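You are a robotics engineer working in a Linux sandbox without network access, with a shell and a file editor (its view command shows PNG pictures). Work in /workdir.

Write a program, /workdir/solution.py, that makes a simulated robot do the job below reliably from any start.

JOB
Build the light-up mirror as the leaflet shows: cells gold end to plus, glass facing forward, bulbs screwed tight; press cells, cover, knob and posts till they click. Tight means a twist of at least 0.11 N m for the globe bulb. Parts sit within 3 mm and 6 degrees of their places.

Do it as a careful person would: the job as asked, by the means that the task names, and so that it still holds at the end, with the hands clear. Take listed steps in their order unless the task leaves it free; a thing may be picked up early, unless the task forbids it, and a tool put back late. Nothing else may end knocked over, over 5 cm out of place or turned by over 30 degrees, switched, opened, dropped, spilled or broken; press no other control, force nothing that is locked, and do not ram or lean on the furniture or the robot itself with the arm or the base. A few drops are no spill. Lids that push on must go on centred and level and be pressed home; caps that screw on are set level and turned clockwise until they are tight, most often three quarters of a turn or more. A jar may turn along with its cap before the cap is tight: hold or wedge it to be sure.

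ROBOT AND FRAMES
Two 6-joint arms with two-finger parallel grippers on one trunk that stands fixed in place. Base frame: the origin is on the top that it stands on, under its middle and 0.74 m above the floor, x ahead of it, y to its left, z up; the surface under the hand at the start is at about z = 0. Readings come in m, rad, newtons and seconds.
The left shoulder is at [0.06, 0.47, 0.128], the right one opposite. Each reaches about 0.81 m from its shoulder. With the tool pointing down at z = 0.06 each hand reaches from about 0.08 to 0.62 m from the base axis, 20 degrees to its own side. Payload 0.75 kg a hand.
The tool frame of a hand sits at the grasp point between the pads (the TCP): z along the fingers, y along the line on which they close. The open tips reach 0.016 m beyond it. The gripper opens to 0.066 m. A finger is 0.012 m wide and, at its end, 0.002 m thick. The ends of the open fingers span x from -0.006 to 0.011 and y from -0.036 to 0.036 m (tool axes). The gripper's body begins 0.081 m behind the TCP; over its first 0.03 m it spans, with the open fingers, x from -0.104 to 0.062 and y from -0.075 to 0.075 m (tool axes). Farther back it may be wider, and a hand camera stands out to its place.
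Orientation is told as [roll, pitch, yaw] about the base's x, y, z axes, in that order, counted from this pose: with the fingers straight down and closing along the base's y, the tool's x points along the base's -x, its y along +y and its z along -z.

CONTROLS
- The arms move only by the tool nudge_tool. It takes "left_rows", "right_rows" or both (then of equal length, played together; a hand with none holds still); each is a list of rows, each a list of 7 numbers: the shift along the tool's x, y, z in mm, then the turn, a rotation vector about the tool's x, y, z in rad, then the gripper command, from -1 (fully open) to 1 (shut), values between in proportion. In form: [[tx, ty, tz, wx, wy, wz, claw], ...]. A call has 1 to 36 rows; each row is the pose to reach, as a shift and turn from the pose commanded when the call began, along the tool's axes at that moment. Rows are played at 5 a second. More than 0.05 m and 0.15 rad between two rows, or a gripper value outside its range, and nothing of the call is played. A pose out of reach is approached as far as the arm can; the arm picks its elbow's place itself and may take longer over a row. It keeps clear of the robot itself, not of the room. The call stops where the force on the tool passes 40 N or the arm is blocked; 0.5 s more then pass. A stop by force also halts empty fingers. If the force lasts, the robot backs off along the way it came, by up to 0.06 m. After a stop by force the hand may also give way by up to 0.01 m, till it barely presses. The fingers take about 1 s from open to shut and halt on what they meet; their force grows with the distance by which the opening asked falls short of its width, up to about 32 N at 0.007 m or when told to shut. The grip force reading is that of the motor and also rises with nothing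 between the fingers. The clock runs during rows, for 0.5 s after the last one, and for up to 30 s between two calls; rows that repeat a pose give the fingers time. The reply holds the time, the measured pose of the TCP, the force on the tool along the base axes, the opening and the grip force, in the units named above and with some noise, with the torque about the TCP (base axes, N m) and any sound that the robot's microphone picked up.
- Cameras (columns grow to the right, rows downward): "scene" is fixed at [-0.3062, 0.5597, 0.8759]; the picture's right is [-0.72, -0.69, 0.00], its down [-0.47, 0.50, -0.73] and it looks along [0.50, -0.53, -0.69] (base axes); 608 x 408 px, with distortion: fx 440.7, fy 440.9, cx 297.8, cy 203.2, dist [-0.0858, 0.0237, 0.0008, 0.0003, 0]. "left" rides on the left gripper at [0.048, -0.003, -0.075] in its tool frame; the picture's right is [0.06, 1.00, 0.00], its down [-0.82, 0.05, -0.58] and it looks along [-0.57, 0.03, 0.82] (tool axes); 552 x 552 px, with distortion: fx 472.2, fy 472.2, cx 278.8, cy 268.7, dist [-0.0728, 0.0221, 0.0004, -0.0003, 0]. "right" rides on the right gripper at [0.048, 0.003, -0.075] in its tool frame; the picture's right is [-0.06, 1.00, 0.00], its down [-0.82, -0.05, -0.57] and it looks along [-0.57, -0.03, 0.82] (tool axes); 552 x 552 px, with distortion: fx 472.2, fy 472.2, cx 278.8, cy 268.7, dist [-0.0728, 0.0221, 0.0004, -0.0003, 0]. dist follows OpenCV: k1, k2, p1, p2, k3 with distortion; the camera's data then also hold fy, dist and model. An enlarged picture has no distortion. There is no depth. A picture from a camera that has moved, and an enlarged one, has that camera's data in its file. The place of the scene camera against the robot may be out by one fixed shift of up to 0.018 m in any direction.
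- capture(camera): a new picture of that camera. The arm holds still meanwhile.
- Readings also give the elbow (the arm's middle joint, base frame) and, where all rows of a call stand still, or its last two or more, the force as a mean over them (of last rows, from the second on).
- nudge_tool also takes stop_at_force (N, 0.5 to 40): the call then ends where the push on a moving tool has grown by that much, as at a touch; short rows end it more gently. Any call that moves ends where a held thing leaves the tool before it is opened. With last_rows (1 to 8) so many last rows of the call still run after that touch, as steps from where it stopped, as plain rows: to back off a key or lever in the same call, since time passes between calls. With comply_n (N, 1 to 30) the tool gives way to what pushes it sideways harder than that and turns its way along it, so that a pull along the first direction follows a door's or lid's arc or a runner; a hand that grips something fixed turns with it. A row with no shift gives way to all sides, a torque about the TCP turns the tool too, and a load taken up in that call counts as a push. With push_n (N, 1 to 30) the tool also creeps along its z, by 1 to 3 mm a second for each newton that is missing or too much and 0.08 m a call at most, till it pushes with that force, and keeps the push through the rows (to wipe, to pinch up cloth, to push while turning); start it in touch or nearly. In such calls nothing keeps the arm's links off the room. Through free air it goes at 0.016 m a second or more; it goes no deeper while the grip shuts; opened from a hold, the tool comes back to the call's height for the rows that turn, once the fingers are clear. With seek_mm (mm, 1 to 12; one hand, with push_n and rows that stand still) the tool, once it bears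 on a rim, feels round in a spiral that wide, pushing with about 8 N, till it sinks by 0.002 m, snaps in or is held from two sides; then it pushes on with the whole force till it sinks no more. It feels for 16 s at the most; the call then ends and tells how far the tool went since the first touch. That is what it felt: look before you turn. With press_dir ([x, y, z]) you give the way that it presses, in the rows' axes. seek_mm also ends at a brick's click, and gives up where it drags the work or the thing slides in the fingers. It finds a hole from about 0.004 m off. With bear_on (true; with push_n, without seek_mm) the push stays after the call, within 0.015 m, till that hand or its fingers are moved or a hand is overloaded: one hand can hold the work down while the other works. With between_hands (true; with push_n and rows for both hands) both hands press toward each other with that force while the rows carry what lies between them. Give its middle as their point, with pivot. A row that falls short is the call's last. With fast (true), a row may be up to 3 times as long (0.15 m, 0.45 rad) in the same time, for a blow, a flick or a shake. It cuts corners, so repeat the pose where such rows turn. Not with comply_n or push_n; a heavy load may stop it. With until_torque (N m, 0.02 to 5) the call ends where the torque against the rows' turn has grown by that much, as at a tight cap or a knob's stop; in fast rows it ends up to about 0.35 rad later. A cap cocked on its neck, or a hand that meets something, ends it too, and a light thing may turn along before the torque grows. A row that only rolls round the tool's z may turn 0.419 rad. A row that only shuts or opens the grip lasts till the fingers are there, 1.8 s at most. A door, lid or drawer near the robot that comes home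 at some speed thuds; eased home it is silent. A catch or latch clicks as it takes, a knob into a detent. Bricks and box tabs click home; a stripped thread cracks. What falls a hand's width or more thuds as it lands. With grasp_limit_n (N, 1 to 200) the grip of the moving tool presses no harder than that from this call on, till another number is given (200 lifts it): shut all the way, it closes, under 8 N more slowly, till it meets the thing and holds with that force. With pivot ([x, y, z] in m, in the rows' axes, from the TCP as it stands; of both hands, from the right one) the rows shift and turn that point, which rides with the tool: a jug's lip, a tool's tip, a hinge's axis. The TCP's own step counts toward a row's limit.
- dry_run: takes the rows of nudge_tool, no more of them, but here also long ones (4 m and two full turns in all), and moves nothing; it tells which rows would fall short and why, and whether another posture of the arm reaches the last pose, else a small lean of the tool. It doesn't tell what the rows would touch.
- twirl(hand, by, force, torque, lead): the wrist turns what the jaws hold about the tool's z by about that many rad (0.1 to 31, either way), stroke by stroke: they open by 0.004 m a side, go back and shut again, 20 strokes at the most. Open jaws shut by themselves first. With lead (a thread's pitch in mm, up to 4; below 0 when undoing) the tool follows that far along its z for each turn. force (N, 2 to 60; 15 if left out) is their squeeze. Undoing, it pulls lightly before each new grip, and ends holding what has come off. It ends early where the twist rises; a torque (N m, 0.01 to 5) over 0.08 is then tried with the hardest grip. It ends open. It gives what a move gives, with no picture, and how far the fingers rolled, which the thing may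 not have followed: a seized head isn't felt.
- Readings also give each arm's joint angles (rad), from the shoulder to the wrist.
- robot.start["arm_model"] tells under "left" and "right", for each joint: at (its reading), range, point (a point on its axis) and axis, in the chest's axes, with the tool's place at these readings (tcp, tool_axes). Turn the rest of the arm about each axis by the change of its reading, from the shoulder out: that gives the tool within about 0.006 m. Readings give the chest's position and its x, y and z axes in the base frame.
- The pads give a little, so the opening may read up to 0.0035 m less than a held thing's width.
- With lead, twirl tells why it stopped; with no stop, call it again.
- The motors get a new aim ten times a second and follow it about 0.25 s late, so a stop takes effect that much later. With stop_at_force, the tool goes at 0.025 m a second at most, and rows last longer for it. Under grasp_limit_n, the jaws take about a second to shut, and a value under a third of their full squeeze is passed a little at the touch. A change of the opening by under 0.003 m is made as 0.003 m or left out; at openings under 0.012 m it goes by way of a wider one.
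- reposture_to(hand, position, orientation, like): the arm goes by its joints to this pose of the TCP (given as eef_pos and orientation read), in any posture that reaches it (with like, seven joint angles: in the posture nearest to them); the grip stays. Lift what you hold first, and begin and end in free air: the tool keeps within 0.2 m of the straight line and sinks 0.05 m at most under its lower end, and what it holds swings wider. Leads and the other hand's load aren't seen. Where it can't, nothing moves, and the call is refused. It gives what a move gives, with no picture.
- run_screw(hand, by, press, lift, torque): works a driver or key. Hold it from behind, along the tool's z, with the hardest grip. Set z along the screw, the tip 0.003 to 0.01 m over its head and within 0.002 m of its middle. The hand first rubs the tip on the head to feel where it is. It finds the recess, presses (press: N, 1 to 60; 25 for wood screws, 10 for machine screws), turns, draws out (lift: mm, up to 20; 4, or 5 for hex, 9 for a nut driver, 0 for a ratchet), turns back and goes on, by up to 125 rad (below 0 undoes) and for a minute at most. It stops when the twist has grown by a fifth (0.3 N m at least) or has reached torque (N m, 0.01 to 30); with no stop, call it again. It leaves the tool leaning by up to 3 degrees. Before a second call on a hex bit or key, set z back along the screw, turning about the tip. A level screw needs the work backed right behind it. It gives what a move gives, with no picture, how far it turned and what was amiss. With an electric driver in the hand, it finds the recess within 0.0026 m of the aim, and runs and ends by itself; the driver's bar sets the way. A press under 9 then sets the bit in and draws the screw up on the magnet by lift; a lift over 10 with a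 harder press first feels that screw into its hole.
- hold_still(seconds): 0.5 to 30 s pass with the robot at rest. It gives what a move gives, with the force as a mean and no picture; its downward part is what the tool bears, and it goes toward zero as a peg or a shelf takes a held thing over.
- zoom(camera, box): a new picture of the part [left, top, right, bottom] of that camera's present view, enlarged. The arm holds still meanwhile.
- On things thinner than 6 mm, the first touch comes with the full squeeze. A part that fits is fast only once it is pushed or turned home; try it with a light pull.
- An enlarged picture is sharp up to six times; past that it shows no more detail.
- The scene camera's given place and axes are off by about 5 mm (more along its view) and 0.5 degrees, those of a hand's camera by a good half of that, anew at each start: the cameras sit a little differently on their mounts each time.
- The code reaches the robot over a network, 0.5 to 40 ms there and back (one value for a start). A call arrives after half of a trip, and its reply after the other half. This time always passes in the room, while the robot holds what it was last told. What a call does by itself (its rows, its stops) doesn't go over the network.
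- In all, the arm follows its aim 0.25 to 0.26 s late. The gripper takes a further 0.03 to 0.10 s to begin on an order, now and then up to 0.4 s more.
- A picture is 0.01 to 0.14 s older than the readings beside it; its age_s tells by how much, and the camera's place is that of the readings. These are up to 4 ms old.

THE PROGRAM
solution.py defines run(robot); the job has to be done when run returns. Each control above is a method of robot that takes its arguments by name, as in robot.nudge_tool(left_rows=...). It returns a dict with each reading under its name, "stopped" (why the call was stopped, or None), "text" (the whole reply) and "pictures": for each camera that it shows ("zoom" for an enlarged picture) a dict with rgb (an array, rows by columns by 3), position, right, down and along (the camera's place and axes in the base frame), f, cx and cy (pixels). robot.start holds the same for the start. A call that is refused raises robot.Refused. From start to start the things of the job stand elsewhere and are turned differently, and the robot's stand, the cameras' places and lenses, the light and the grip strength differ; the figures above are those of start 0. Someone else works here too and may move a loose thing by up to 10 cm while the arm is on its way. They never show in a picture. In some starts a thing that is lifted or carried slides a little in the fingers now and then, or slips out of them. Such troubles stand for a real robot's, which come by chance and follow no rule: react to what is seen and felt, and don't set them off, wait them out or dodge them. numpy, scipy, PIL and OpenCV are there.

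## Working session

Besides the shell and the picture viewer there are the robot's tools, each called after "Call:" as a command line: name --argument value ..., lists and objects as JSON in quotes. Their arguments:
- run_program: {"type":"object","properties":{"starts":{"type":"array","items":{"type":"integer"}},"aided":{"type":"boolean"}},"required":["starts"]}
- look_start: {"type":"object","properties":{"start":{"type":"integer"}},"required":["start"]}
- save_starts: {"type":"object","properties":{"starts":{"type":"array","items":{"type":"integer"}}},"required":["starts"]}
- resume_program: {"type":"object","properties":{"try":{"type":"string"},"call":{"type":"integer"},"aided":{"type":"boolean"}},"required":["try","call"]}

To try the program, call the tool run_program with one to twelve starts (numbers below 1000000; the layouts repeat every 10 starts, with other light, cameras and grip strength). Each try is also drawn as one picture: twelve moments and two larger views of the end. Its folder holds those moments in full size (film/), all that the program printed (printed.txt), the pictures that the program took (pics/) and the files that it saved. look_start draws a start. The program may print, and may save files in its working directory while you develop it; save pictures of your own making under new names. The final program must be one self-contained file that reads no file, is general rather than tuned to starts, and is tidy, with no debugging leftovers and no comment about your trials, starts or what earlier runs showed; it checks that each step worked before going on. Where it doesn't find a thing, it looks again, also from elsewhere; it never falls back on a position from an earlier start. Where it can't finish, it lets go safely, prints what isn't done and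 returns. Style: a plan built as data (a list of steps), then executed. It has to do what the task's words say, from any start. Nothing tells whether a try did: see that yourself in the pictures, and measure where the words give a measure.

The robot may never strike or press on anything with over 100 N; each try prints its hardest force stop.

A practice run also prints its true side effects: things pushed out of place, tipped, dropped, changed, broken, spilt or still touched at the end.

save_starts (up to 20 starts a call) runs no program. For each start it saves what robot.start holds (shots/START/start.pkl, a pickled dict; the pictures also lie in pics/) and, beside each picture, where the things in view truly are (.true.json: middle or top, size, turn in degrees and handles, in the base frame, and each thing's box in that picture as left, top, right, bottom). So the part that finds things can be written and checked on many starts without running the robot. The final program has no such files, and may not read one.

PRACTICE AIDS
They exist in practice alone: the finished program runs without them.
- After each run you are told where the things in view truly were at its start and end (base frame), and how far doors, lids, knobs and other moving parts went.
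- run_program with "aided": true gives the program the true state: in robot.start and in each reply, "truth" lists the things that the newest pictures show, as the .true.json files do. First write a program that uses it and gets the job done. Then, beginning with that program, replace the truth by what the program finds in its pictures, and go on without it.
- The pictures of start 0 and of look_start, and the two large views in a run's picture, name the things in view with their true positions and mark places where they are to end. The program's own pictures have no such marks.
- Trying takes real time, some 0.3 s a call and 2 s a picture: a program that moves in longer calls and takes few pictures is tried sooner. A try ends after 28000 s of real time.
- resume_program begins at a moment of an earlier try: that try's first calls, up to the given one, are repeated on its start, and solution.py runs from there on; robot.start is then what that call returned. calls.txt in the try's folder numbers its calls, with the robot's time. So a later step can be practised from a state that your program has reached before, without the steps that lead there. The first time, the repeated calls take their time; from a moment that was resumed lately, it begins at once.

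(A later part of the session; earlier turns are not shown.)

```bash
cd /workdir; sed -n 420,520p src/s5_job.py; cat src/s4_cell.py
```

```text
        part = self.part
        self.arm = arm = self.cell.nearest_arms(part)[0]
        outward = np.arctan2(*(part.pose[:3, 3] - arm.pivots[0])[1::-1]) / DEG
        self.grasp = inverse(part.pose) @ pointing(apply(part.pose, self.kind.hold) + Z * 4, outward)
        self.close_in()
        to_go = self.height() + 1
        part.loosen(spread((0, 0, 3), 0))
        arm.roll(-STROKE / 2)
        for stroke in range(12):
            self.take(16)
            free = arm.roll(STROKE, np.clip(to_go - 1.3 * stroke, 0, 1.3), 0.1, until_torque=0.15)
            note(tell(self, "stroke"))
            if not free:
                break
            arm.grip(self.kind.width + 9)
            arm.roll(-STROKE)
        self.take()
        tight = not free and not arm.roll(0.4, 0, 0.02, until_torque=TWIST)
        note(tell(self, f"tight {tight}"))
        sight = self.let_go(raised(self.host.pose @ self.seat, 2), spread((0.5, 0.5, 3), 1))[part]
        note("screwed", show(inverse(self.host.pose @ self.seat) @ part.pose))
        self.finished = tight and sight.good and self.height() < 4
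        if not self.finished:
            raise Trouble("it is not yet tight")


# ---------------------------------------------------------------- doing the job

def learn(cell, arm):
    """Lets a hand learn its errors by seeing the holders from several sides. Tells how well the views agree."""
    plinth, *trays = cell.holders
    tray, matches = min(trays, key=lambda t: norm(t.pose[:3, 3] - arm.pivots[0])), []
    cell.calibrate(arm)
    for holder, count, distances in ((plinth, 1, (330, 290)), (plinth, 3, (230, 280)), (tray, 2, (310, 360))):
        for _ in cell.tour(arm, apply(holder.pose, Z * 30), [holder], count, distances, (45, 60, 75), 45):
            matches.append(cell.pin(cell.vision.snap(arm.camera), holder))
    note("learnt", arm.side, np.array(matches), arm.offsets.error / DEG, arm.base.error, arm.camera.link.error * (1, 1, 1, 57, 57, 57))
    cell.withdraw(arm)
    return np.mean(sorted(matches)[:3])


def get_bearings(cell):
    """Finds the holders, and has each arm learn its errors."""
    plinth = cell.holders[0]
    cell.survey()
    leaflet = [(x, y, z) for x, z in ((160, 0), (400, 0), (400, 275), (285, 275)) for y in (-220, 220)]
    cell.backdrop = [(plinth.pose, Solid(leaflet))]
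    for arm in cell.arms:
        for needed in (0.7, 0.65, 0):
            undo = cell.vision.remember(plinth)
            if learn(cell, arm) > needed:
                break
            undo()


def assign(cell):
    """Gives each step of the plan its part; a step that screws works on the part of the step before."""
    stock, fittings = list(cell.things), []
    for step in PLAN:
        part = fittings[-1].part if step.action == "screw" else stock.pop([t.name for t in stock].index(step.part))
        host = next(t for t in cell.things if t.name == step.host)
        fittings.append(Fitting(cell, step.action, part, host, pose(step.seat)))
    return fittings


def work_through(fittings):
    """Always works on the first step that is not done."""
    while not all(fitting.done for fitting in fittings):
        for fitting in fittings:
            fitting.finished = fitting.done
        next(fitting for fitting in fittings if not fitting.finished).attempt()


def clear_hands(cell, fittings):
    """Puts back what is still held, and takes both hands away from the work."""
    moves = [fitting.abandon for fitting in fittings if fitting.troubles and not fitting.done]
    for move in moves + [partial(cell.withdraw, arm) for arm in cell.arms]:
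        try:
            move()
        except (Trouble, cell.robot.Refused) as trouble:
            print("on leaving:", trouble)


def run(robot):
    cell = Cell(robot)
    lay_out(cell)
    fittings = assign(cell)
    try:
        get_bearings(cell)
        work_through(fittings)
    except (Trouble, robot.Refused) as trouble:
        print("giving up:", trouble)
    clear_hands(cell, fittings)
    left = [f"{fitting.action} {fitting.part.name}" for fitting in fittings if not fitting.done]
    print("not done: " + ", ".join(left) if left else "the mirror is built")


# ---------------------------------------------------------------- the work cell

WORK_AREA = np.array([200.0, 0, 25]), (140, 400)    # middle and half size of the table within reach
POLE = np.array([(0, 0, z, 52) for z in (0, 50)] + [(-0.4 * k, 0, 80 + k, 42) for k in range(0, 500, 40)])
AFAR = np.array([-300.0, 200, 500])                 # any eye from which to take points of an outline
FLAT = spread((1, 1, 0), (0, 0, 0.4))               # how well a thing on the table stays put
HOLDER_TURNS = np.arange(-36, 37, 4) * DEG


class Cell:
    """The robot and the things round it."""

    def __init__(self, robot):
        self.robot, self.belief = robot, Belief()
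        self.arms = [Arm(self, side) for side in ("left", "right")]
        self.scene = Camera(self.belief, "scene", robot.start["pictures"]["scene"], None, np.eye(4), spread(11, 0.5))
        self.table = Thing(self.belief, "table", None)
        self.things, self.holders, self.backdrop, self.heard = [], [], [], []
        self.vision, self.chance, self.resting = Vision(self), np.random.default_rng(0), True

    def call(self, control, **arguments):
        reply = getattr(self.robot, control)(**arguments)
        if control != "zoom":
            self.resting = False
            for arm in self.arms:
                arm.read(reply)
        if reply.get("heard"):
            self.heard.append(reply["heard"])
        return reply

    def come_to_rest(self):
        """Waits till the arms have ceased to sway, so that their readings go with the next picture."""
        for _ in range(0 if self.resting else 4):
            before = [arm.joints for arm in self.arms]
            self.call("hold_still", seconds=0.5)
            sway = max(arm.span(joints, arm.joints) for arm, joints in zip(self.arms, before))
            self.resting = sway < 0.45
            if sway < 1.2:
                break

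    def add(self, name, shape, parent=None, place=np.eye(4), deviation=FLAT):
        self.things.append(Thing(self.belief, name, shape, parent, place, deviation))
        return self.things[-1]

    def other(self, arm):
        return self.arms[1 - self.arms.index(arm)]

    def nearest_arms(self, thing):
        return sorted(self.arms, key=lambda arm: norm(arm.pivots[0] - thing.pose[:3, 3]))

    def contents(self, holder):
        return [thing for thing in self.things if thing.parent is holder]

    def family(self, thing):
        """A thing with all that rests in it."""
        return [thing] + [member for part in self.contents(thing) for member in self.family(part)]

    # keeping clear

    def gauge(self, arm, ignore=(), opening=None, others=(), alone=False):
        """A function that tells, for joints of the arm, the least gap between it (with its load) and all else."""
        load = self.contents(arm)
        solids = [(t.pose, s) for t in self.things if t.known and t not in (*load, *ignore) for s in t.shape.solids]
        faces = [solid.faces @ inverse(place) for place, solid in solids + self.backdrop] + [np.array([[0, 0, 1, 0]])]
        firsts, faces = np.cumsum([0] + [len(f) for f in faces[:-1]]), np.vstack(faces)
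        other = self.other(arm)
        postures = () if alone else (other.joints, *others)
        fixed = np.vstack([POLE] + [other.balls(joints) + (0, 0, 0, 10) for joints in postures])
        carried = [apply(inverse(arm.pose) @ t.pose, t.shape.outline(AFAR)[0][::9]) for t in load if t not in ignore]
        carried = np.vstack(carried + [np.zeros((0, 3))])

        def gap(joints):
            balls = arm.balls(joints, opening)
            if len(carried):
                balls = np.vstack([balls, np.c_[apply(arm.pose_at(joints), carried), np.zeros(len(carried))]])
            centres, radii = balls[:, :3], balls[:, 3]
            to_solids = np.maximum.reduceat(centres @ faces[:, :3].T + faces[:, 3], firsts, axis=1).min(1)
            to_balls = (cdist(centres, fixed[:, :3]) - fixed[:, 3]).min(1)
            return (np.minimum(to_solids, to_balls) - radii).min()
        return gap

    def route(self, arm, goal):
        """Stops, in joints, of a way to goal that keeps clear of everything."""
        gap = self.gauge(arm)
        start = arm.aim
        least = [min(22, gap(end) - 1.5) for end in (start, goal)]

        def clear(a, b):
            count = int(arm.span(a, b) / 12) + 2
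            for joints in self.chance.permutation(np.linspace(a, b, count)):
                room = gap(joints)
                if room < 22 and all(room < low + 0.15 * arm.span(end, joints) for end, low in zip((start, goal), least)):
                    return False
            return True

        def exits(end):
            """Joints, above and nearer to the shoulder, that can be reached straight from end."""
            m = arm.pose_at(end)
            inward = (arm.pivots[0] - m[:3, 3]) * (1, 1, 0)
            shifts = [Z * up + inward * share for up in (15, 45, 90, 140, 200) for share in (0, 0.12, 0.3)]
            found = [arm.solve(pose(shift) @ m, end) for shift in shifts]
            return [end] + [joints for joints in found if joints is not None and clear(end, joints)]

        if clear(start, goal):
            return [goal]
        ups, downs = exits(start), exits(goal)
        ways = [[up, down] for up in ups for down in downs]
        for scatter in (0.1, 0.2, 0.3, 0.4, 0.5):
            for way in sorted(ways, key=lambda w: sum(map(arm.span, [start, *w], [*w, goal]))):
                if all(map(clear, way, way[1:])):
                    return [*way, goal]
            ways = []
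            for _ in range(80):
                up, down = self.chance.choice(ups), self.chance.choice(downs)
                between = up + (down - up) * self.chance.uniform(0, 1, 6) + self.chance.normal(0, scatter, 6) * (1, 1, 1, 0, 1, 0)
                ways += [[up, between, down]] if arm.allows(between, 0.05) else []
        raise NoWay(f"the {arm.side} arm has no free way")

    def withdraw(self, arm):
        """Takes an arm to its own side, out of the other's way."""
        side = np.sign(arm.pivots[0, 1])
        rest = pointing(arm.pivots[0] * (1, 1, 0) + (230, -side * 90, 290), -side * 35)
        if norm(arm.pose[:3, 3] - rest[:3, 3]) > 40:
            arm.travel(rest)

    # looking

    def view(self, arm, target, bearing, elevation, distance):
        """The tool pose from which the arm's camera sees target, looking towards bearing and down by elevation."""
        forward = pose(turn=Z * bearing * DEG)[:3, :3] @ (np.cos(elevation * DEG), 0, -np.sin(elevation * DEG))
        tool = pointing((0, 0, 0), bearing, 90 - elevation - 33)
        return pose(target - forward * distance - apply(tool, arm.camera.link.anchor[:3, 3])) @ tool

    def tour(self, arm, target, things, count, distances=(170, 215, 270), elevations=(20, 35, 50, 65), margin=22, others=()):
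        """Takes the arm to well separated places from which it sees most of the things near target, and yields at each."""
        gap = self.gauge(arm, others=others)
        points = np.vstack([target] + [apply(t.pose, t.shape.outline(AFAR)[0]) for t in things])
        points = points[np.argsort(norm(points - target, axis=1))[:len(points) // 2 + 1:3]]
        bodies = [(t.pose, t.shape.solids) for t in self.things if t.known and t not in things]
        bodies += self.other(arm).bodies(arm.camera)
        outward = np.arctan2(*(target - arm.pivots[0])[1::-1]) / DEG
        offers = []
        for bearing in outward + np.arange(-75, 76, 15):
            for elevation in elevations:
                for distance in distances:
                    tool = self.view(arm, target, bearing, elevation, distance)
                    joints = arm.solve(tool, margin=0.1)
                    room = 0 if joints is None or joints[4] < 0.35 else gap(joints)
                    if room < margin:
                        continue
                    eye = (tool @ arm.camera.link.anchor)[:3, 3]
                    merit = (0.05 + unhidden(eye, points, bodies).mean()) * (distances[0] / distance) ** 0.8
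                    merit *= (1 - abs(elevation - elevations[1]) / 150) * min(1, room / 50) ** 0.4
                    offers.append((merit, unit(eye - target), tool))
                    break
        seen = []
        while offers and len(seen) < count:
            offers.sort(key=lambda offer: offer[0] * min([1.0] + [norm(offer[1] - direction) for direction in seen]))
            _, direction, tool = offers.pop()
            try:
                arm.travel(tool)
            except NoWay:
                continue
            seen.append(direction)
            yield

    def calibrate(self, arm):
        """Finds how the hand's camera sits against the fingers: the best match from many first guesses."""
        views, results, fingers = [], [], arm.fingers
        for opening in (36, OPEN):
            arm.grip(opening)
            views.append((self.vision.snap(arm.camera), finger_shape(arm.width)))
        undo = self.vision.remember(fingers)
        while len(results) < 300 and not any(match > 1.95 for match, _ in results):
            guess, match = self.belief.mean.copy(), 0
            guess[arm.camera.link.at] = self.chance.normal(0, MOUNT * 1.2)
            for picture, shape in views:
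                fingers.shape = shape
                match += self.vision.fit(picture, [fingers], guess, 7)[fingers].edges
                guess = None
            results.append((match, self.vision.remember(fingers)))
            note(DBG.setdefault("cal", []).append((match, arm.camera.link.error[:3].copy())))
            undo()
        max(results, key=lambda result: result[0])[1]()
        note("calibration", calsum())

    def pin(self, picture, holder):
        """Fits a picture of a holder, and searches if the nearest match is poor. Tells how well it matches."""
        undo = self.vision.remember(holder)
        sight = self.vision.fit(picture)[holder]
        if sight.edges < 0.8:
            undo()
            self.vision.acquire(picture, self.family(holder), holder.pose, 70, np.arange(-12, 13, 3) * DEG, 3)
            sight = self.vision.fit(picture)[holder]
        return sight.edges

    def survey(self):
        """Finds the holders and what is in them from afar, or else by going over the table with a hand's camera."""
        middle, reach = WORK_AREA
        for camera in chain([self.scene], self.sweep(middle + Y * 250), self.sweep(middle - Y * 250), self.sweep(middle)):
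            picture = self.vision.snap(camera, *((middle, 700) if camera is self.scene else ()))
            for holder in self.holders:
                if not holder.known:
                    holder.hang(None, pose(middle * (1, 1, 0)), FLAT)
                    self.vision.acquire(picture, self.family(holder), pose(middle), reach, HOLDER_TURNS, 5, FLAT * 30)
            if all(holder.known for holder in self.holders):
                return
        raise Trouble("the kit is not to be seen")

    def sweep(self, target, things=(), count=2):
        """Takes a hand that holds nothing to places high above target, and yields its camera at each."""
        arm = min((arm for arm in self.arms if not self.contents(arm)), key=lambda arm: norm(arm.pivots[0] - target))
        if not self.contents(self.other(arm)):
            self.withdraw(self.other(arm))
        for _ in self.tour(arm, target, things, count, (340, 390, 290), (50, 65, 80), 40):
            yield arm.camera

    def check_holder(self, holder, picture, sights):
        """Searches for a holder that the picture should show and does not. Tells whether it is found to have moved."""
        bar = sights[holder].quality + 0.1 if sights[holder].good else 0
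        if sights[holder].length < 150 or bar > 0.75:
            return False
        return self.vision.acquire(picture, self.family(holder), holder.pose, 120, HOLDER_TURNS, 5, FLAT * 30, bar) > 0

    def check_part(self, part, picture, bar):
        """Searches for a part on the table and on the holders near it, in each of the ways in which it may rest."""
        middle, points = part.middle, part.shape.corners()
        own_middle, undo, results = apply(inverse(part.pose), middle), self.vision.remember(part), []
        angles = np.linspace(0, 2 * np.pi, max(16, int(norm(points - own_middle, axis=1).max() * 0.9)), endpoint=False)
        for rest, holder in product(part.shape.rests, [self.table] + self.holders):
            if holder is not self.table and self.distance(holder, middle) > 120:
                continue
            top = 0 if holder is self.table else holder.shape.corners()[:, 2].max()
            lying = pose(turn=np.array(rest) * DEG)
            lying[:3, 3] = (middle - apply(lying, own_middle)) * (1, 1, 0) + Z * (top - apply(lying, points)[:, 2].min())
            part.hang(holder, lying, FLAT)
            deviation = spread((4, 4, 0.7), (1.5, 1.5, 5))
            quality = self.vision.acquire(picture, [part], pose(part.middle), 125, angles, 4, deviation)
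            if quality > bar and self.holder_under(part.middle) is holder:
                results.append((quality, self.vision.remember(part)))
            undo()
        quality, adopt = max(results, key=lambda result: result[0], default=(0, undo))
        adopt()
        return quality > 0

    @staticmethod
    def distance(holder, point):
        """How far a point is from being over a holder."""
        return holder.shape.solids[0].gap(apply(inverse(holder.pose), point * (1, 1, 0)))

    def holder_under(self, point):
        return next((holder for holder in self.holders if self.distance(holder, point) < 1), self.table)

    def find(self, thing):
        """Makes sure of a thing's place by looking from several sides, and searches for it if it is not there."""
        for camera in chain(self.sweep(thing.middle, [thing], 4), [self.scene]):
            picture = self.vision.snap(camera, *((thing.middle, 350) if camera is self.scene else ()))
            sights = self.vision.fit(picture)
            if any([self.check_holder(holder, picture, sights) for holder in self.holders]):
                sights = self.vision.fit(picture)
            sight = sights[thing]
            if sight.good and (sight.quality > 0.6 or not thing.shape.rests):
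                return
            if self.check_part(thing, picture, max(0.5, sight.quality + 0.15)) or sight.good:
                return
        raise Trouble(f"the {thing.name} is not to be seen")
```

```bash
cd /workdir; cat src/s3_arm.py; cat src/s2_kit.py
```

```text
# ---------------------------------------------------------------- arms

JOINTS = [0, 1, 3, 4, 5, 6]
STIFFNESS = np.array([43, 265, 227, 15, 74, 10]) * 1000.0       # N mm per rad
SLACK = np.array([1.2, 1.2, 1.5, 4, 4, 4]) / 1000               # joint errors that change with the posture
SIDEWAYS = np.array([1, 0, 0, 1, 0, 1], bool)                   # joints that may rest while the hand goes down
MOUNT = spread((2.3, 2.3, 3.5), 0.4)                            # how far a hand's camera may be from its given place
OPEN = 66.0
PADS, TIPS = np.array([2.5, 0, 8]), np.array([3.5, 0, 16])     # in the tool frame
FINGERS_DOWN = turned(Y, np.pi)
FINGER = [(x, y, 16) for x in (-2.5, 9.7) for y in (-0.8, 3.8)] + [(x, y, -15) for x in (-14, 17) for y in (0, 17)] \
    + [(x, y, z) for x in (-28, 31) for y in (2, 27) for z in (-48, -80)]
FINGER_BALLS = np.array([(3.5, 2, 11, 4.5), (3, 4, 3, 7), (2, 8, -12, 11), (-9, 12, -32, 13), (11, 12, -32, 13),
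                         (-15, 14, -55, 15), (17, 14, -55, 15)])
HAND_BALLS = np.array([(x, y, -92, 17) for x in (-9, 9) for y in (-62, -37, -12, 12, 37, 62)]
                      + [(48, 0, -78, 15), (-78, 14, -122, 30), (-78, -14, -122, 30), (0, 0, -130, 36), (0, 0, -180, 40)])


def pointing(place, heading, lean=0.0):
    """A tool pose whose camera looks towards heading and whose fingers lean that way (degrees)."""
    return pose(place, Z * heading * DEG) @ turned(Y, -lean * DEG) @ FINGERS_DOWN


def reading(reply, side):
    roll, pitch, yaw = reply[side + "_orientation"]
    place = np.array(reply[side + "_eef_pos"]) * 1000
    return pose(place, Z * yaw) @ turned(Y, pitch) @ turned(X, roll) @ FINGERS_DOWN


class Arm:
    """One arm. Poses are true poses of the tool, as far as they are known; joints are as the motors read."""

    def __init__(self, cell, side):
        start, belief = cell.robot.start, cell.belief
        model, chest = start["arm_model"][side], np.array(start["chest position"]) * 1000
        self.cell, self.side = cell, side
        self.home, self.limits = np.array(model["at"])[JOINTS], np.array(model["range"])[JOINTS]
        self.pivots = np.array(model["point"])[JOINTS] * 1000 + chest
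        self.axes = np.array([unit(axis) for axis in np.array(model["axis"])[JOINTS]])
        self.twists = np.array([np.r_[np.c_[np.cross(np.eye(3), axis), np.cross(pivot, axis)], np.zeros((1, 4))]
                                for pivot, axis in zip(self.pivots, self.axes)])
        self.tool = frame(*model["tool_axes"], np.array(model["tcp"]) * 1000 + chest)
        self.base = Link(belief, np.eye(4), spread((3, 3, 2), (0.5, 0.5, 0.7)))
        self.offsets = Link(belief, np.eye(4), np.array([1, 1, 1, 3, 3, 3]) * DEG)
        self.slack = Link(belief, np.eye(4), SLACK)
        self.camera = Camera(belief, side, start["pictures"][side], self, reading(start, side), MOUNT)
        self.fingers = Thing(belief, "fingers", None, self, pose(), spread(0.05, 0.02))
        self.joints, self.fingers.known = self.home, True
        self.read(start)
        self.aim, self.lag, self.trend, self.command = self.joints, np.zeros(6), np.zeros(6), None
        self.drag = np.array([[-3, -26, -9, -3, -4, -3], [3, 0, 5, 3, 4, 3]]) / 1000
        self.opening, self.adrift = OPEN, True

    # kinematics

    def _chain(self, joints):
        """The tool's pose, and a point on and the axis of each joint."""
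        angles = (joints - self.home)[:, None, None]
        steps = np.eye(4) + np.sin(angles) * self.twists + (1 - np.cos(angles)) * self.twists @ self.twists
        for k in range(1, 6):
            steps[k] = steps[k - 1] @ steps[k]
        pivots = (steps[:, :3, :3] @ self.pivots[:, :, None])[..., 0] + steps[:, :3, 3]
        return steps[5] @ self.tool, pivots, (steps[:, :3, :3] @ self.axes[:, :, None])[..., 0]

    def _invert(self, goal, joints):
        for _ in range(25):
            m, pivots, axes = self._chain(joints)
            miss = np.r_[goal[:3, 3] - m[:3, 3], rotation_vector(goal @ inverse(m))]
            if norm(miss[:3]) < 0.01 and norm(miss[3:]) < 5e-5:
                return joints
            step = np.linalg.lstsq(np.c_[np.cross(axes, m[:3, 3] - pivots), axes].T, miss, rcond=None)[0]
            joints = joints + step * min(1, 0.4 / abs(step).max())
        return None

    def _true_chain(self, joints):
        base = pose(self.base.error[:3], self.base.error[3:])
        m, pivots, axes = self._chain(joints + self.offsets.error + self.slack.error)
        return base @ m, apply(base, pivots), axes @ base[:3, :3].T

    def locate(self):
        m, pivots, axes = self._true_chain(self.joints)
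        jacobian = self.base.after(None)[1]
        jacobian[:, self.offsets.at] = jacobian[:, self.slack.at] = np.c_[np.cross(pivots, axes), axes].T
        return m, jacobian

    def pose_at(self, joints):
        return self._true_chain(joints)[0]

    @property
    def pose(self):
        return self.pose_at(self.joints)

    @property
    def pads(self):
        """The frame whose x-y plane lies between the pads."""
        return self.pose @ pose(PADS, X * 90 * DEG)

    def solve(self, goal, near=None, margin=0.04):
        """The joints that truly put the tool at goal, or None."""
        error = self.offsets.error + self.slack.error
        if near is None:
            bearing = np.arctan2(*(goal[:2, 3] - self.pivots[0, :2])[::-1])
            sideways = pose(turn=-Z * bearing)[:3, :3] @ goal[:3, 1]
            roll = np.arctan2(-sideways[0], sideways[1]) * -(self.axes[5] @ self.tool[:3, 2])
            near = np.array([bearing * self.axes[0, 2], 0, 1.8, 0, 1.3, roll])
        joints = self._invert(inverse(pose(self.base.error[:3], self.base.error[3:])) @ goal, near + error)
        return joints - error if joints is not None and self.allows(joints - error, margin) else None

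    def allows(self, joints, margin):
        """Whether the joints are within their ranges, with wrist and elbow bent."""
        inside = (joints > self.limits[:, 0] + margin) & (joints < self.limits[:, 1] - margin)
        return inside.all() and joints[4] > 0.2 and joints[2] > 0.15

    # the room that it takes

    def balls(self, joints, opening=None):
        """Balls (centre, radius) that enclose the fingers, the rest of the hand and the arm."""
        m, pivots, _ = self._true_chain(joints)
        half = (self.width if opening is None else opening) / 2
        hand = np.vstack([(FINGER_BALLS + (0, half, 0, 0)) * (1, k, 1, 1) for k in (1, -1)] + [HAND_BALLS])
        limbs = [np.linspace(pivots[a], pivots[b], 6) for a, b in ((1, 2), (2, 4))]
        return np.vstack([np.c_[apply(m, hand[:, :3]), hand[:, 3]], np.c_[np.vstack(limbs), np.full(12, 42)]])

    def bodies(self, camera):
        """What of this arm may stand in a camera's way, as poses with solids."""
        m = self.pose
        bodies = [(m @ pose(Y * k * self.width / 2), [solid]) for k, solid in zip((1, -1), FINGER_SOLIDS)]
        if camera is not self.camera:
            _, pivots, _ = self._true_chain(self.joints)
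            limbs = [Solid(np.vstack([p + corners([-38] * 3, [38] * 3) for p in pivots[[a, b]]])) for a, b in ((1, 2), (2, 4))]
            bodies += [(m, HAND_SOLIDS), (np.eye(4), limbs)]
        return bodies

    # moving

    def read(self, reply):
        joints = np.array(reply[self.side + "_joint angles"])[JOINTS]
        finer = self._invert(reading(reply, self.side), joints)
        joints = finer if finer is not None and abs(finer - joints).max() < 0.02 else joints
        self.slack.fade(np.exp(-norm(joints - self.joints) / 0.7), SLACK)
        self.joints, self.width = joints, reply[self.side + "_width"] * 1000
        self.force = norm(reply[self.side + "_ft_force"])

    def synchronise(self):
        """Makes the commanded pose known, in free air."""
        m = self._chain(self.joints)[0]
        r = (m @ FINGERS_DOWN)[:3, :3]
        angles = [np.arctan2(r[2, 1], r[2, 2]), -np.arcsin(r[2, 0]), np.arctan2(r[1, 0], r[0, 0])]
        self.aim, self.lag = self.joints, np.zeros(6)
        self.cell.call("reposture_to", hand=self.side, position=list(m[:3, 3] / 1000), orientation=angles,
                       like=list(np.insert(self.joints, 2, 0)))
        self.command, self.adrift = m, False

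    def _drag(self, joints):
        """How far the command must lead each joint against friction, going down and going up."""
        pivots = self._chain(joints)[1]
        return self.drag * (1, norm((pivots[4] - pivots[1])[:2]) / 400, 1, 1, 1, 1)

    def play(self, path, leads=None, **options):
        """Plays one row for each set of joints. The command leads them by their friction, and further by leads.
        False if the torque that was asked for ended it."""
        commands, last = [], self.command
        for k, joints in enumerate(path):
            self.aim, self.trend = joints, np.clip(self.trend + joints - self.aim, -0.001, 0.001)
            self.lag = np.select([self.trend <= -0.001, self.trend >= 0.001], self._drag(joints), self.lag)
            lead = self.lag + (0 if leads is None else leads[k])
            command = self._chain(np.clip(joints + lead, *(self.limits + (0.012, -0.012)).T))[0]
            step = inverse(last) @ command
            count = int(max(norm(step[:3, 3]) / 48, norm(rotation_vector(step)) / 0.145)) + 1
            commands += [last @ pose(step[:3, 3] * i / count, rotation_vector(step) * i / count) for i in range(1, count + 1)]
            commands[-1] = last = command
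        for first in range(0, len(commands), 36):
            steps = [inverse(self.command) @ command for command in commands[first:first + 36]]
            rows = [[*map(float, np.r_[s[:3, 3], rotation_vector(s)]), 1 - self.opening / 33] for s in steps]
            reply = self.cell.call("nudge_tool", **{self.side + "_rows": rows}, **options)
            self.command = commands[first + len(steps) - 1]
            if reply["stopped"] or "out of reach" in reply["text"]:
                self.lose_track()
                if "until_torque" in options and "torque" in str(reply["stopped"]):
                    return False
                raise Trouble(f"the {self.side} arm was stopped")
        return True

    def lose_track(self):
        """After a stop, the commanded pose is known only roughly."""
        self.command, self.aim, self.adrift = self._chain(self.joints)[0], self.joints, True
        self.lag, self.trend = np.zeros((2, 6))

    def grip(self, opening, force=200):
        self.opening = float(np.clip(opening, 0, OPEN))
        for _ in range(3):
            before = self.width
            rows = [[0, 0, 0, 0, 0, 0, 1 - self.opening / 33]] * 2
            if self.cell.call("nudge_tool", **{self.side + "_rows": rows}, grasp_limit_n=force)["stopped"]:
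                self.lose_track()
            if abs(self.width - self.opening) < 1.5 or abs(self.width - before) < 0.5:
                break

    def straight(self, goal, step=6.0):
        """The joints along a straight line from the present aim to goal."""
        start = self.pose_at(self.aim)
        way = inverse(start) @ goal
        count = int(max(norm(way[:3, 3]) / step, norm(rotation_vector(way)) * 150 / step)) + 1
        path = [self.aim]
        for share in np.arange(1, count + 1) / count:
            path.append(self.solve(start @ pose(way[:3, 3] * share, rotation_vector(way) * share), path[-1], 0.015))
            if path[-1] is None:
                raise NoWay(f"the {self.side} arm cannot reach")
        return path[1:]

    def slide(self, goal, step=6.0):
        path = self.straight(goal, step)
        self.play(path + path[-1:])

    def rise(self, height, step=6.0):
        self.slide(raised(self.pose_at(self.aim), height), step)

    def settle(self, goal, sway=0.02):
        """Comes to rest at goal from a little above, with every joint turning the way it will on going down,
        and learns from the miss how the friction holds the joints back."""
        joints, above = self.solve(goal, self.aim, 0.02), self.solve(raised(goal, 10), self.aim, 0.0)
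        if joints is None or above is None:
            raise NoWay(f"the {self.side} arm cannot reach")
        back = 1.5 * (above - joints)
        back = np.where(back < -0.002, -1, 1) * np.maximum(abs(back), sway * np.array([0.8, 0.6, 0.8, 1, 1, 1]))
        if self.pose_at(joints + back)[2, 3] < goal[2, 3] + 6:
            back += above - joints
        start = np.clip(joints + back, *(self.limits + (0.012, -0.012)).T)
        self.play([*np.linspace(self.aim, start, 4)[1:], *np.linspace(start, joints, 9), *[joints] * 3])
        way, scale = ((back < 0).astype(int), np.arange(6)), self._drag(joints)[0] / self.drag[0]
        self.drag[way] += np.clip(np.where(SIDEWAYS, 0.3, 0.45) * (joints - self.joints) / scale, -0.012, 0.012)
        self.drag[0] = np.minimum(self.drag[0], self.drag[1] - 0.001)

    def steady(self, goal, play, marks=((0, 0, 0),)):
        """Settles again and again, till these points of the tool frame lie within play of their aim, seen from above."""
        for attempt in range(8):
            self.settle(goal)
            miss = apply(self.pose, marks) - apply(goal, marks)
            note("   steady", miss.ravel(), (self.joints - self.aim) * 1000)
            if norm(miss[:, :2], axis=1).max() < play * (0.8 + attempt / 10) and abs(miss[:, 2]).max() < 2.5:
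                break
        self.aim = np.where(SIDEWAYS, self.joints, self.aim)
        self.lag[SIDEWAYS] = self.trend[SIDEWAYS] = 0

    def roll(self, angle, drop=0.0, step=0.3, **options):
        """Turns the last joint clockwise, seen from above, while the hand sinks by drop. False if it was stopped."""
        end = self.solve(raised(self.pose_at(self.aim), -drop), self.aim, 0.0) if drop else self.aim
        end = end + np.eye(6)[5] * angle * np.sign(self.axes[5] @ self.tool[:3, 2])
        path = list(np.linspace(self.aim, end, int(abs(angle) / step) + 2)[1:])
        return self.play(path + path[-1:], **options)

    def bearing(self):
        """About how hard the hand bears down, in N, from how far it is held above its aim."""
        m, pivots, axes = self._true_chain(self.joints)
        give = (np.cross(axes, m[:3, 3] - pivots)[:, 2] ** 2 / STIFFNESS).sum()
        return (m[2, 3] - self.pose_at(self.aim)[2, 3]) / max(give, 0.6)

    def _level(self):
        """Takes the height that the hand has for its aim."""
        place = self.pose_at(self.aim)
        joints = self.solve(raised(place, self.pose[2, 3] - place[2, 3]), self.aim, 0.0)
        self.aim = self.aim if joints is None else joints

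    def ease(self):
        """Ceases to bear down: each joint rests where it is."""
        self.aim, self.trend, self.lag = self.joints, np.zeros(6), self._drag(self.joints).mean(0)
        self.play([self.aim] * 2)

    def bear_down(self, at, until):
        """Bears down ever harder on the point at, without straying sideways, until that function is true."""
        trim, lead = np.zeros((2, 6))
        for force in range(6, 49, 3):
            self._level()
            if until() or self.force > 33:
                break
            _, pivots, axes = self._true_chain(self.aim)
            trim += 0.5 * (self.aim - self.joints)
            before, lead = lead, trim - force * np.cross(axes, at - pivots)[:, 2] / STIFFNESS
            self.play([self.aim] * 4, [(before + lead) / 2] + [lead] * 3)
            note("press", force, self.force, self.pose[:3, 3] - self.pose_at(self.aim)[:3, 3], self.cell.heard)
        self.play([self.aim] * 3, [lead / 2, 0, 0])

    def travel(self, goal):
        """Goes to goal through free air."""
        joints = self.solve(goal)
        if joints is None:
            raise NoWay(f"the {self.side} arm cannot reach")
        if self.adrift:
            self.synchronise()
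        path, last = [], self.aim
        for stop in self.cell.route(self, joints):
            path += list(np.linspace(last, stop, int(self.span(last, stop) / 38) + 2)[1:])
            last = stop
        path[-1:] = list(np.linspace(path[-2] if len(path) > 1 else self.aim, joints, 3)[1:])
        self.play(path + [joints])

    def span(self, a, b):
        """About how far the hand goes between two sets of joints."""
        reach = norm((self._chain((a + b) / 2)[0][:3, 3] - self.pivots[0])[:2])
        return norm((b - a) * (reach, reach, 350, 280, 280, 280))


FINGER_SOLIDS = [Solid(np.array(FINGER) * (1, k, 1)) for k in (1, -1)]
HAND_SOLIDS = [Solid(corners(*box)) for box in (((-24, -78, -106), (24, 78, -74)), ((20, -14, -100), (66, 14, -64)),
                                                ((-106, -34, -150), (-45, 34, -95)), ((-40, -40, -230), (40, 40, -100)))]


# ---------------------------------------------------------------- the kit
# A part's frame has the axes of the finished mirror: x to its back, y to the left, z up.

def slab(shape, half_x, half_y, top, rounding, openings=(), bottom=0.3):
    """A plate with rounded corners and softened edges."""
    outline = []
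    for k in (1, -1):
        x, y = half_x - rounding - 1, half_y - rounding - 1
        shape.rod((k * (half_x - 1), -y, top - 1), (k * (half_x - 1), y, top - 1), 1)
        shape.rod((-x, k * (half_y - 1), top - 1), (x, k * (half_y - 1), top - 1), 1)
        for j in (1, -1):
            centre = np.array([k * (half_x - rounding), j * (half_y - rounding), 0])
            outline += [centre + rounding * np.array([k * np.cos(a), j * np.sin(a), 0]) for a in np.arange(4) * 30 * DEG]
    shape.rectangle((0, 0, bottom), half_x - 0.2, half_y - 0.2, rounding + 1)
    shape.solids.append(Solid(outline + [p + Z * top for p in outline], openings))


def plinth_shape():
    s = Shape(2.0, ())
    bay, holes = (-25, 62, 34, 40), [(45, 100, 10.3, 12.3), (45, -100, 10.3, 12.3), (-30, -92, 3.3, 6.3)]
    slab(s, 70, 125, 30, 10, [(x, y, a + 1.5, b + 1.5) for x, y, a, b in [bay] + holes])
    for (x, y, a, b), wide, deep in [(bay, 1, 1)] + [(hole, 1.5, 2) for hole in holes]:
        s.rectangle((x, y, 30 - deep), a, b)
        s.rectangle((x, y, 30), a + wide, b + wide)
    for x in (-40.5, -9.5):
        for side in (0.75, -0.75):
            for k in (1, -1):
                s.line((x + side, 11 + k, 30), (x + side, 11 + 4 * k, 30))
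                s.line((x + k, 11 + side, 30), (x + 4 * k, 11 + side, 30))
    s.rod((-30, -30, 32), (-30, -30, 40), 3)
    s.paint("pink", (-64, -45, -15, 20, 64), np.linspace(-116, 0, 6), 30.2)
    s.paint("pink", (-64, 22, 64), np.linspace(20, 116, 5), 30.2)
    return s


def tray_shape(half_x=135, half_y=90, top=22, rounding=5):
    s = Shape(2.5, ())
    slab(s, half_x, half_y, top, rounding)
    s.paint("wood", np.linspace(8 - half_x, half_x - 8, 10), np.linspace(5 - half_y, half_y - 5, 6), top + 0.2)
    return s


def cell_shape(radius=8.9, minus=32.3, band=-14.2, plus=-30.7):
    s = Shape()
    s.cylinder((0, plus, 0), (0, minus, 0), radius)
    for y, inset in ((minus, 0.3), (band, 0), (plus, 0.3)):
        s.ring((0, y, 0), radius - inset, Y)
    for angle in np.arange(8) * 45 * DEG:
        x, z = 9.1 * np.cos(angle), 9.1 * np.sin(angle)
        s.paint("blue", x, np.linspace(-8, 28, 5), z)
        s.paint("gold", x, (-28, -23, -18), z)
    return s


def cover_shape(under=6.5, top=8.5, grip_x=6, grip_y=15.6, height=22, skirt_x=33.7, skirt_y=39.7, chamfer=1.5):
    s = Shape()
    s.block((-37, -43, under), (37, 43, top), 2)
    s.block((-grip_x, -grip_y, top), (grip_x, grip_y, height), 1.5)
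    s.block((-skirt_x, -skirt_y, chamfer), (skirt_x, skirt_y, under + 1), 2)
    s.rectangle((0, 0, 0), skirt_x - chamfer, skirt_y - chamfer)
    s.paint("white", (-30, -18, 18, 30), (-35, -12, 12, 35), top + 0.2)
    return s


def knob_shape(radius=12.85, seam=12, top=16.2, rim=12.2):
    s = Shape(1.2)
    s.cylinder((0, 0, 0), (0, 0, 16), radius)
    s.ring((0, 0, 0), radius)
    s.ring((0, 0, seam), radius)
    s.ring((0, 0, top), rim)
    s.paint("gold", (-7, 0, 7), (-7, 0, 7), 17)
    for angle in np.arange(12) * 30 * DEG:
        s.paint("gold", 13.1 * np.cos(angle), 13.1 * np.sin(angle), (3, 6, 9))
    return s


def post_shape(shoulder=144.1, peg=6, peg_y=6, groove=3.6, mouth=6.15, chamfer=1.55, foot=1.2, seam=23.9, half_x=9.9, half_y=11.9):
    s = Shape(1.8)
    s.solids.append(Solid(corners((-half_x, -half_y, foot), (half_x, half_y, shoulder))))
    s.block((-peg, -peg_y, shoulder - 1), (peg, peg_y, 155 - chamfer))
    s.rectangle((0, 0, 155), peg - chamfer, peg_y - chamfer)
    s.rectangle((0, 0, 0), half_x - foot, half_y - foot)
    s.rectangle((0, 0, foot), half_x, half_y)
    s.rectangle((0, 0, seam), half_x, half_y)
    for k in (1, -1):
        for x in (half_x, mouth):
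            s.line((k * x, -11, shoulder), (k * x, 11, shoulder))
        for y in (half_y, -half_y):
            s.line((k * half_x, y, 3), (k * half_x, y, shoulder - 1))
            s.line((k * groove, y, 28), (k * groove, y, shoulder - 12))
            s.line((k * mouth, y, shoulder), (k * half_x, y, shoulder))
    return s


def mirror_shape(half_x=2.8, half_y=91.9, height=119):
    s = Shape(2.0)
    s.block((-half_x, -half_y, 0), (half_x, half_y, height))
    return s


def rail_shape(top=30.6, pitch=62, outer=12.4, inner=8.9, half_x=16.05, half_y=122.1, bottom=0.1):
    s = Shape(2.0)
    slab(s, half_x, half_y, top, 4, bottom=bottom)
    for y in pitch * np.array([-1.5, -0.5, 0.5, 1.5]):
        s.ring((0, y, top + 0.1), outer)
        s.ring((0, y, top + 0.1), inner)
    s.paint("pink", (-10, 10), (-114, -62, 0, 62, 114), top + 0.2)
    s.paint("pink", (-16.1, 16.1), np.linspace(-105, 105, 8), 15)
    return s


def bulb_shape(radius=16.4, neck=9.95, collar=15.4, screw=6.6, inset=0.25):
    s = Shape(1.2)
    s.ball((0, 0, 40.5), radius)
    s.cylinder((0, 0, collar + 1), (0, 0, 22), neck)
    s.solids.append(Solid(np.vstack([circle(Z * z, r, Z, 16)[0] for z, r in ((22, neck), (30, 12.6))])))
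    s.ring((0, 0, collar), neck - inset)
    s.cylinder((0, 0, 4), (0, 0, collar), screw)
    s.paint("white", (-7, 0, 7), (-7, 0, 7), 40.5 + radius)
    return s


def magnifier_shape(centre=70.2, radius=27.3, half=4.2, glass=24.7, stem_x=2.8, stem_y=5.9):
    s = Shape()
    s.cylinder((-half, 0, centre), (half, 0, centre), radius)
    for x in (half, -half):
        s.ring((x * 0.9, 0, centre), radius - 0.2, X)
    s.ring((-half, 0, centre), glass, X)
    s.block((-stem_x, -stem_y, 0), (stem_x, stem_y, centre - radius + 1))
    for angle in np.arange(16) * 22.5 * DEG:
        s.paint("gold", 0, 28.2 * np.cos(angle), centre + 28.2 * np.sin(angle))
    return s


def finger_shape(opening):
    """The edges of a hand's fingers that its own camera sees, in the tool frame."""
    s = Shape(0.8)
    for k in (1, -1):
        def point(x, y, z):
            return x, k * (opening / 2 + y), z
        s.line(point(7.7, 0, 14.8), point(-0.5, 0, 14.9))
        s.line(point(-2.2, 0.2, 13.1), point(-23.3, 6.0, -45))
        s.line(point(8.3, 3.45, 13.3), point(14.0, 15.8, -15))
    return s
```

```bash
cd /workdir; sed -n 1,330p src/s1_core.py
```

```text
"""Builds the light-up mirror with two arms.

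One Kalman filter holds the errors of arms and cameras and the place of every part. It is corrected
by fitting the parts' outlines to pictures. The job is a list of steps (PLAN); for each, one hand
fetches and fits the part while the other hand's camera watches. Lengths are in mm, angles in rad.
"""
from collections import defaultdict
from contextlib import suppress
from dataclasses import dataclass
from functools import partial
from itertools import chain, product

import cv2
import numpy as np
from scipy.spatial import ConvexHull
from scipy.spatial.distance import cdist

DEG = np.pi / 180
X, Y, Z = np.eye(3)
norm = np.linalg.norm


class Trouble(Exception):
    """A step did not go as it should."""


class NoWay(Trouble):
    """An arm cannot get to where it should."""


# ---------------------------------------------------------------- rigid motions

def pose(place=(0, 0, 0), turn=(0, 0, 0)):
    """The 4 x 4 pose with this place and rotation vector."""
    m = np.eye(4)
    m[:3, :3] = cv2.Rodrigues(np.array(turn, float))[0]
    m[:3, 3] = place
    return m


def turned(axis, angle):
    return pose(turn=axis * angle)


def raised(m, height):
    return pose(Z * height) @ m


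def frame(x, y, z, place):
    """The pose with about these axes."""
    u, _, v = np.linalg.svd(np.c_[x, y, z])
    m = pose(place)
    m[:3, :3] = u @ v
    return m


def inverse(m):
    out = np.eye(4)
    out[:3, :3] = m[:3, :3].T
    out[:3, 3] = -m[:3, :3].T @ m[:3, 3]
    return out


def apply(m, points):
    return np.asarray(points, float) @ m[:3, :3].T + m[:3, 3]


def rotation_vector(m):
    return cv2.Rodrigues(np.ascontiguousarray(m[:3, :3]))[0].ravel()


def unit(v):
    return v / norm(v)


def adjoint(m):
    """Takes a small (shift, turn) in the axes of m to the same motion about the world's origin."""
    x, y, z = m[:3, 3]
    out = np.zeros((6, 6))
    out[:3, :3] = out[3:, 3:] = m[:3, :3]
    out[:3, 3:] = np.array([[0, -z, y], [z, 0, -x], [-y, x, 0]]) @ m[:3, :3]
    return out


def spread(shift, turn):
    """Six standard deviations from a shift in mm and a turn in degrees (one or three of each)."""
    return np.r_[np.ones(3) * shift, np.ones(3) * turn * DEG]


# ---------------------------------------------------------------- shapes

class Solid:
    """A convex body that hides what lies behind it, except through the openings in its top."""

    def __init__(self, corners, openings=()):
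        self.corners = np.array(corners, float)
        self.faces = np.unique(ConvexHull(self.corners).equations.round(6), axis=0)
        self.openings = np.array(openings, float).reshape(-1, 4)

    def gap(self, point):
        return (self.faces[:, :3] @ point + self.faces[:, 3]).max()

    def hides(self, eye, points):
        at_eye = self.faces[:, :3] @ eye + self.faces[:, 3] + 0.35
        rate = (points - eye) @ self.faces[:, :3].T
        crossing = -at_eye / np.where(abs(rate) < 1e-9, 1e-9, rate)
        enter = np.where(rate < -1e-9, crossing, 0).max(1).clip(0)
        leave = np.where(rate < -1e-9, 1, crossing).min(1).clip(None, 1)
        hidden = enter < leave
        entry = eye + enter[:, None] * (points - eye)
        for opening in self.openings:
            within = [(abs(p[:, :2] - opening[:2]) < opening[2:] + 0.2).all(1) for p in (entry, points)]
            hidden &= ~(within[0] & within[1])
        return hidden


def unhidden(eye, points, bodies):
    """Which points no body hides from eye. A body is a pose with a list of solids."""
    free = np.ones(len(points), bool)
    for place, solids in bodies:
        to_body = inverse(place)
        own_eye, ends = apply(to_body, eye), apply(to_body, points)
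        for solid in solids:
            free[free] = ~solid.hides(own_eye, ends[free])
    return free


def corners(low, high):
    return [(x, y, z) for x in (low[0], high[0]) for y in (low[1], high[1]) for z in (low[2], high[2])]


def circle(centre, radius, axis, count):
    """Points on a circle, and its direction at each."""
    u = unit(np.cross(axis, X if abs(axis[0]) < 0.7 else Y))
    v = np.cross(axis, u)
    a = np.linspace(0, 2 * np.pi, count, endpoint=False)[:, None]
    return centre + radius * (np.cos(a) * u + np.sin(a) * v), np.cos(a) * v - np.sin(a) * u


class Shape:
    """What a thing shows to a camera: edges, round outlines, coloured spots and solids."""

    def __init__(self, step=1.5, rests=((0, 0, 0),)):
        self.step, self.rests = step, rests     # rests: the ways in which it may lie, as turns in degrees
        self.edges, self.rods, self.balls, self.solids, self.spots = [], [], [], [], {}

    def _along(self, a, b):
        count = max(2, int(norm(b - a) / self.step + 0.37))
        return a + (np.arange(count)[:, None] + 0.5) / count * (b - a)

    def line(self, a, b):
        a, b = np.array(a, float), np.array(b, float)
        points = self._along(a, b)
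        self.edges.append((points, np.tile(unit(b - a), (len(points), 1))))

    def rectangle(self, centre, half_x, half_y, trim=1.0):
        x, y, z = centre
        for k in (1, -1):
            self.line((x + k * half_x, y - half_y + trim, z), (x + k * half_x, y + half_y - trim, z))
            self.line((x - half_x + trim, y + k * half_y, z), (x + half_x - trim, y + k * half_y, z))

    def ring(self, centre, radius, axis=Z):
        self.edges.append(circle(centre, radius, axis, max(16, int(6 * radius / self.step))))

    def rod(self, a, b, radius):
        """The outline of a cylinder, or of a rounded edge."""
        a, b = np.array(a, float), np.array(b, float)
        self.rods.append((self._along(a, b), unit(b - a), radius))

    def ball(self, centre, radius):
        self.balls.append((np.array(centre, float), radius))
        bands = [circle(centre + Z * radius * np.sin(a), radius * np.cos(a), Z, 12)[0]
                 for a in np.linspace(-1.3, 1.3, 7)]
        self.solids.append(Solid(np.vstack(bands)))

    def cylinder(self, a, b, radius):
        """The outline and the solid of a cylinder, without its rims."""
        axis = unit(np.subtract(b, a))
        self.rod(a, b, radius)
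        self.solids.append(Solid(np.vstack([circle(end, radius, axis, 24)[0] for end in (a, b)])))

    def block(self, low, high, trim=1.0):
        """The twelve edges and the solid of a box."""
        low, high = np.array(low, float), np.array(high, float)
        self.solids.append(Solid(corners(low, high)))
        for start in np.array(corners(low, high)):
            for k, axis in enumerate((X, Y, Z)):
                if start[k] == low[k] and high[k] - low[k] > 2 * trim + 1:
                    self.line(start + axis * trim, start + axis * (high[k] - low[k] - trim))

    def paint(self, colour, xs, ys, zs):
        points = np.stack(np.meshgrid(xs, ys, zs), -1).reshape(-1, 3)
        self.spots[colour] = np.vstack([self.spots.get(colour, np.zeros((0, 3))), points])

    def outline(self, eye):
        """Points on all edges and on the outlines as seen from eye, with their directions."""
        parts = list(self.edges)
        for points, axis, radius in self.rods:
            to_eye = eye - points[0] - axis * ((eye - points[0]) @ axis)
            sine = min(1.0, radius / norm(to_eye))
            across = np.cross(axis, unit(to_eye)) * np.sqrt(1 - sine ** 2)
            for k in (1, -1):
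                parts.append((points + radius * (sine * unit(to_eye) + k * across), np.tile(axis, (len(points), 1))))
        for centre, radius in self.balls:
            to_eye, sine = unit(eye - centre), radius / norm(eye - centre)
            parts.append(circle(centre + to_eye * radius * sine, radius * np.sqrt(1 - sine ** 2), to_eye, 72))
        return np.vstack([p for p, _ in parts]), np.vstack([d for _, d in parts])

    def corners(self):
        return np.vstack([solid.corners for solid in self.solids])


# ---------------------------------------------------------------- pictures

# Each colour as (red against green, yellow against blue), in logarithms, and how far it may stray.
COLOURS = {"pink": (0.27, 0.13, 0.08, 0.11), "wood": (0.14, 0.26, 0.06, 0.10), "gold": (0.19, 0.50, 0.11, 0.24),
           "blue": (-0.20, -0.40, 0.24, 0.30), "white": (0.04, 0.09, 0.06, 0.10)}


class Picture:
    """An undistorted picture, as brightness and two colour contrasts."""

    def __init__(self, camera, shot):
        self.camera, self.rgb = camera, shot["rgb"]
        self.focal, self.centre = shot["f"], np.array([shot["cx"], shot["cy"]])
        self.size = np.array(self.rgb.shape[1::-1])
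        red, green, blue = cv2.split(np.log(cv2.GaussianBlur(self.rgb.astype(np.float32), (0, 0), 0.7) + 25))
        self.layers = np.dstack([(red + green + blue) / 3, red - green, (red + green) / 2 - blue])
        grain = np.median(norm(self.layers[:, 2:] - self.layers[:, :-2], axis=2)) / 2
        self.faint = max(0.008, 2.2 * float(grain))

    def project(self, points):
        return points[..., :2] / points[..., 2:].clip(1) * self.focal + self.centre

    def shows(self, pixels):
        return ((pixels > 4) & (pixels < self.size - 5)).all(-1)

    def sample(self, pixels):
        pixels = pixels.astype(np.float32)
        return cv2.remap(self.layers, pixels[..., 0], pixels[..., 1], cv2.INTER_LINEAR, None, cv2.BORDER_REPLICATE)

    def edges(self, pixels, normals, reach):
        """The offsets and strengths of the four strongest edges along each normal."""
        steps = np.arange(-reach - 2, reach + 3, dtype=float)
        lines = pixels[:, None] + steps[:, None] * normals[:, None]
        along = normals[:, None, ::-1] * (-1, 1)
        profile = sum(self.sample(lines + k * along) for k in (-1.5, 0, 1.5)) / 3
        slope = norm(profile[:, 2:] - profile[:, :-2], axis=2) / 2
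        a, b, c = slope[:, :-2], slope[:, 1:-1], slope[:, 2:]
        peaks = np.where((b > a) & (b >= c) & (b > self.faint), b, 0)
        best = np.arange(len(pixels))[:, None], np.argsort(-peaks, 1)[:, :4]
        between = (a - c)[best] / np.minimum(2 * (a - 2 * b + c)[best], -1e-9) * (peaks[best] > 0)
        return steps[2:-2][best[1]] + between, peaks[best].clip(0, 0.07)

    def edge_maps(self, slack):
        """For eight directions: how well an edge across it lies within slack pixels."""
        smooth = cv2.GaussianBlur(self.layers, (0, 0), 0.8)
        right, down = cv2.Sobel(smooth, -1, 1, 0) / 8, cv2.Sobel(smooth, -1, 0, 1) / 8
        disc = cv2.getStructuringElement(cv2.MORPH_ELLIPSE, (2 * int(slack / 2 + 0.5) + 1,) * 2)
        maps = []
        for angle in np.arange(8) * np.pi / 8:
            c, s = np.float32([np.cos(angle), np.sin(angle)])
            across = norm(right * c + down * s, axis=2) - norm(down * c - right * s, axis=2)
            maps.append(cv2.GaussianBlur(cv2.dilate((across / 0.025).clip(0, 1), disc), (0, 0), 0.5 + slack / 3))
        return np.array(maps)

    def colour_map(self, colour):
        *middle, stray_red, stray_yellow = COLOURS[colour]
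        contrast = cv2.GaussianBlur(self.layers, (0, 0), 1.5)
        miss = norm((contrast[..., 1:] - middle) / (stray_red, stray_yellow), axis=2)
        return (1.8 - miss).clip(0, 1) * (contrast[..., 0] > np.log(55))


# ---------------------------------------------------------------- what is believed about the world

SLIDE = spread((1, 1, 0.15), (0.15, 0.15, 1))      # a small slide along the x-y plane


class Belief:
    """Mean and covariance of the errors of all links, six numbers for each."""

    def __init__(self):
        self.mean, self.cov = np.zeros(0), np.zeros((0, 0))


class Link:
    """An uncertain pose in a chain of frames."""

    def __init__(self, belief, anchor, deviation):
        self.belief, self.at = belief, slice(len(belief.mean), len(belief.mean) + 6)
        belief.mean, belief.cov = np.pad(belief.mean, (0, 6)), np.pad(belief.cov, (0, 6))
        self.reset(anchor, deviation)

    @property
    def error(self):
        return self.belief.mean[self.at]

    def reset(self, anchor, deviation):
        self.anchor = anchor
        self.fade(0, deviation)

    def fade(self, keep, deviation):
        """Keeps only that share of what is known about this link."""
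        self.belief.mean[self.at] *= keep
        self.belief.cov[self.at] *= keep
        self.belief.cov[:, self.at] *= keep
        self.loosen(deviation * np.sqrt(1 - keep ** 2))

    def loosen(self, deviation, axes=np.eye(4)):
        self.belief.cov[self.at, self.at] += adjoint(axes) * deviation ** 2 @ adjoint(axes).T

    def after(self, parent):
        """Pose and Jacobian (world motion per error) of the frame that this link hangs on parent."""
        start, jacobian = parent.locate() if parent else (np.eye(4), np.zeros((6, len(self.belief.mean))))
        end = start @ self.anchor @ pose(self.error[:3], self.error[3:])
        jacobian[:, self.at] = adjoint(end)
        return end, jacobian


class Thing:
    """Something that stands on the table (parent None), in another thing or in a hand."""

    def __init__(self, belief, name, shape, parent=None, place=np.eye(4), deviation=spread(0, 0)):
        self.name, self.shape, self.parent = name, shape, parent
        self.link = Link(belief, place, deviation)
        self.known = False

    def locate(self):
        return self.link.after(self.parent)
```

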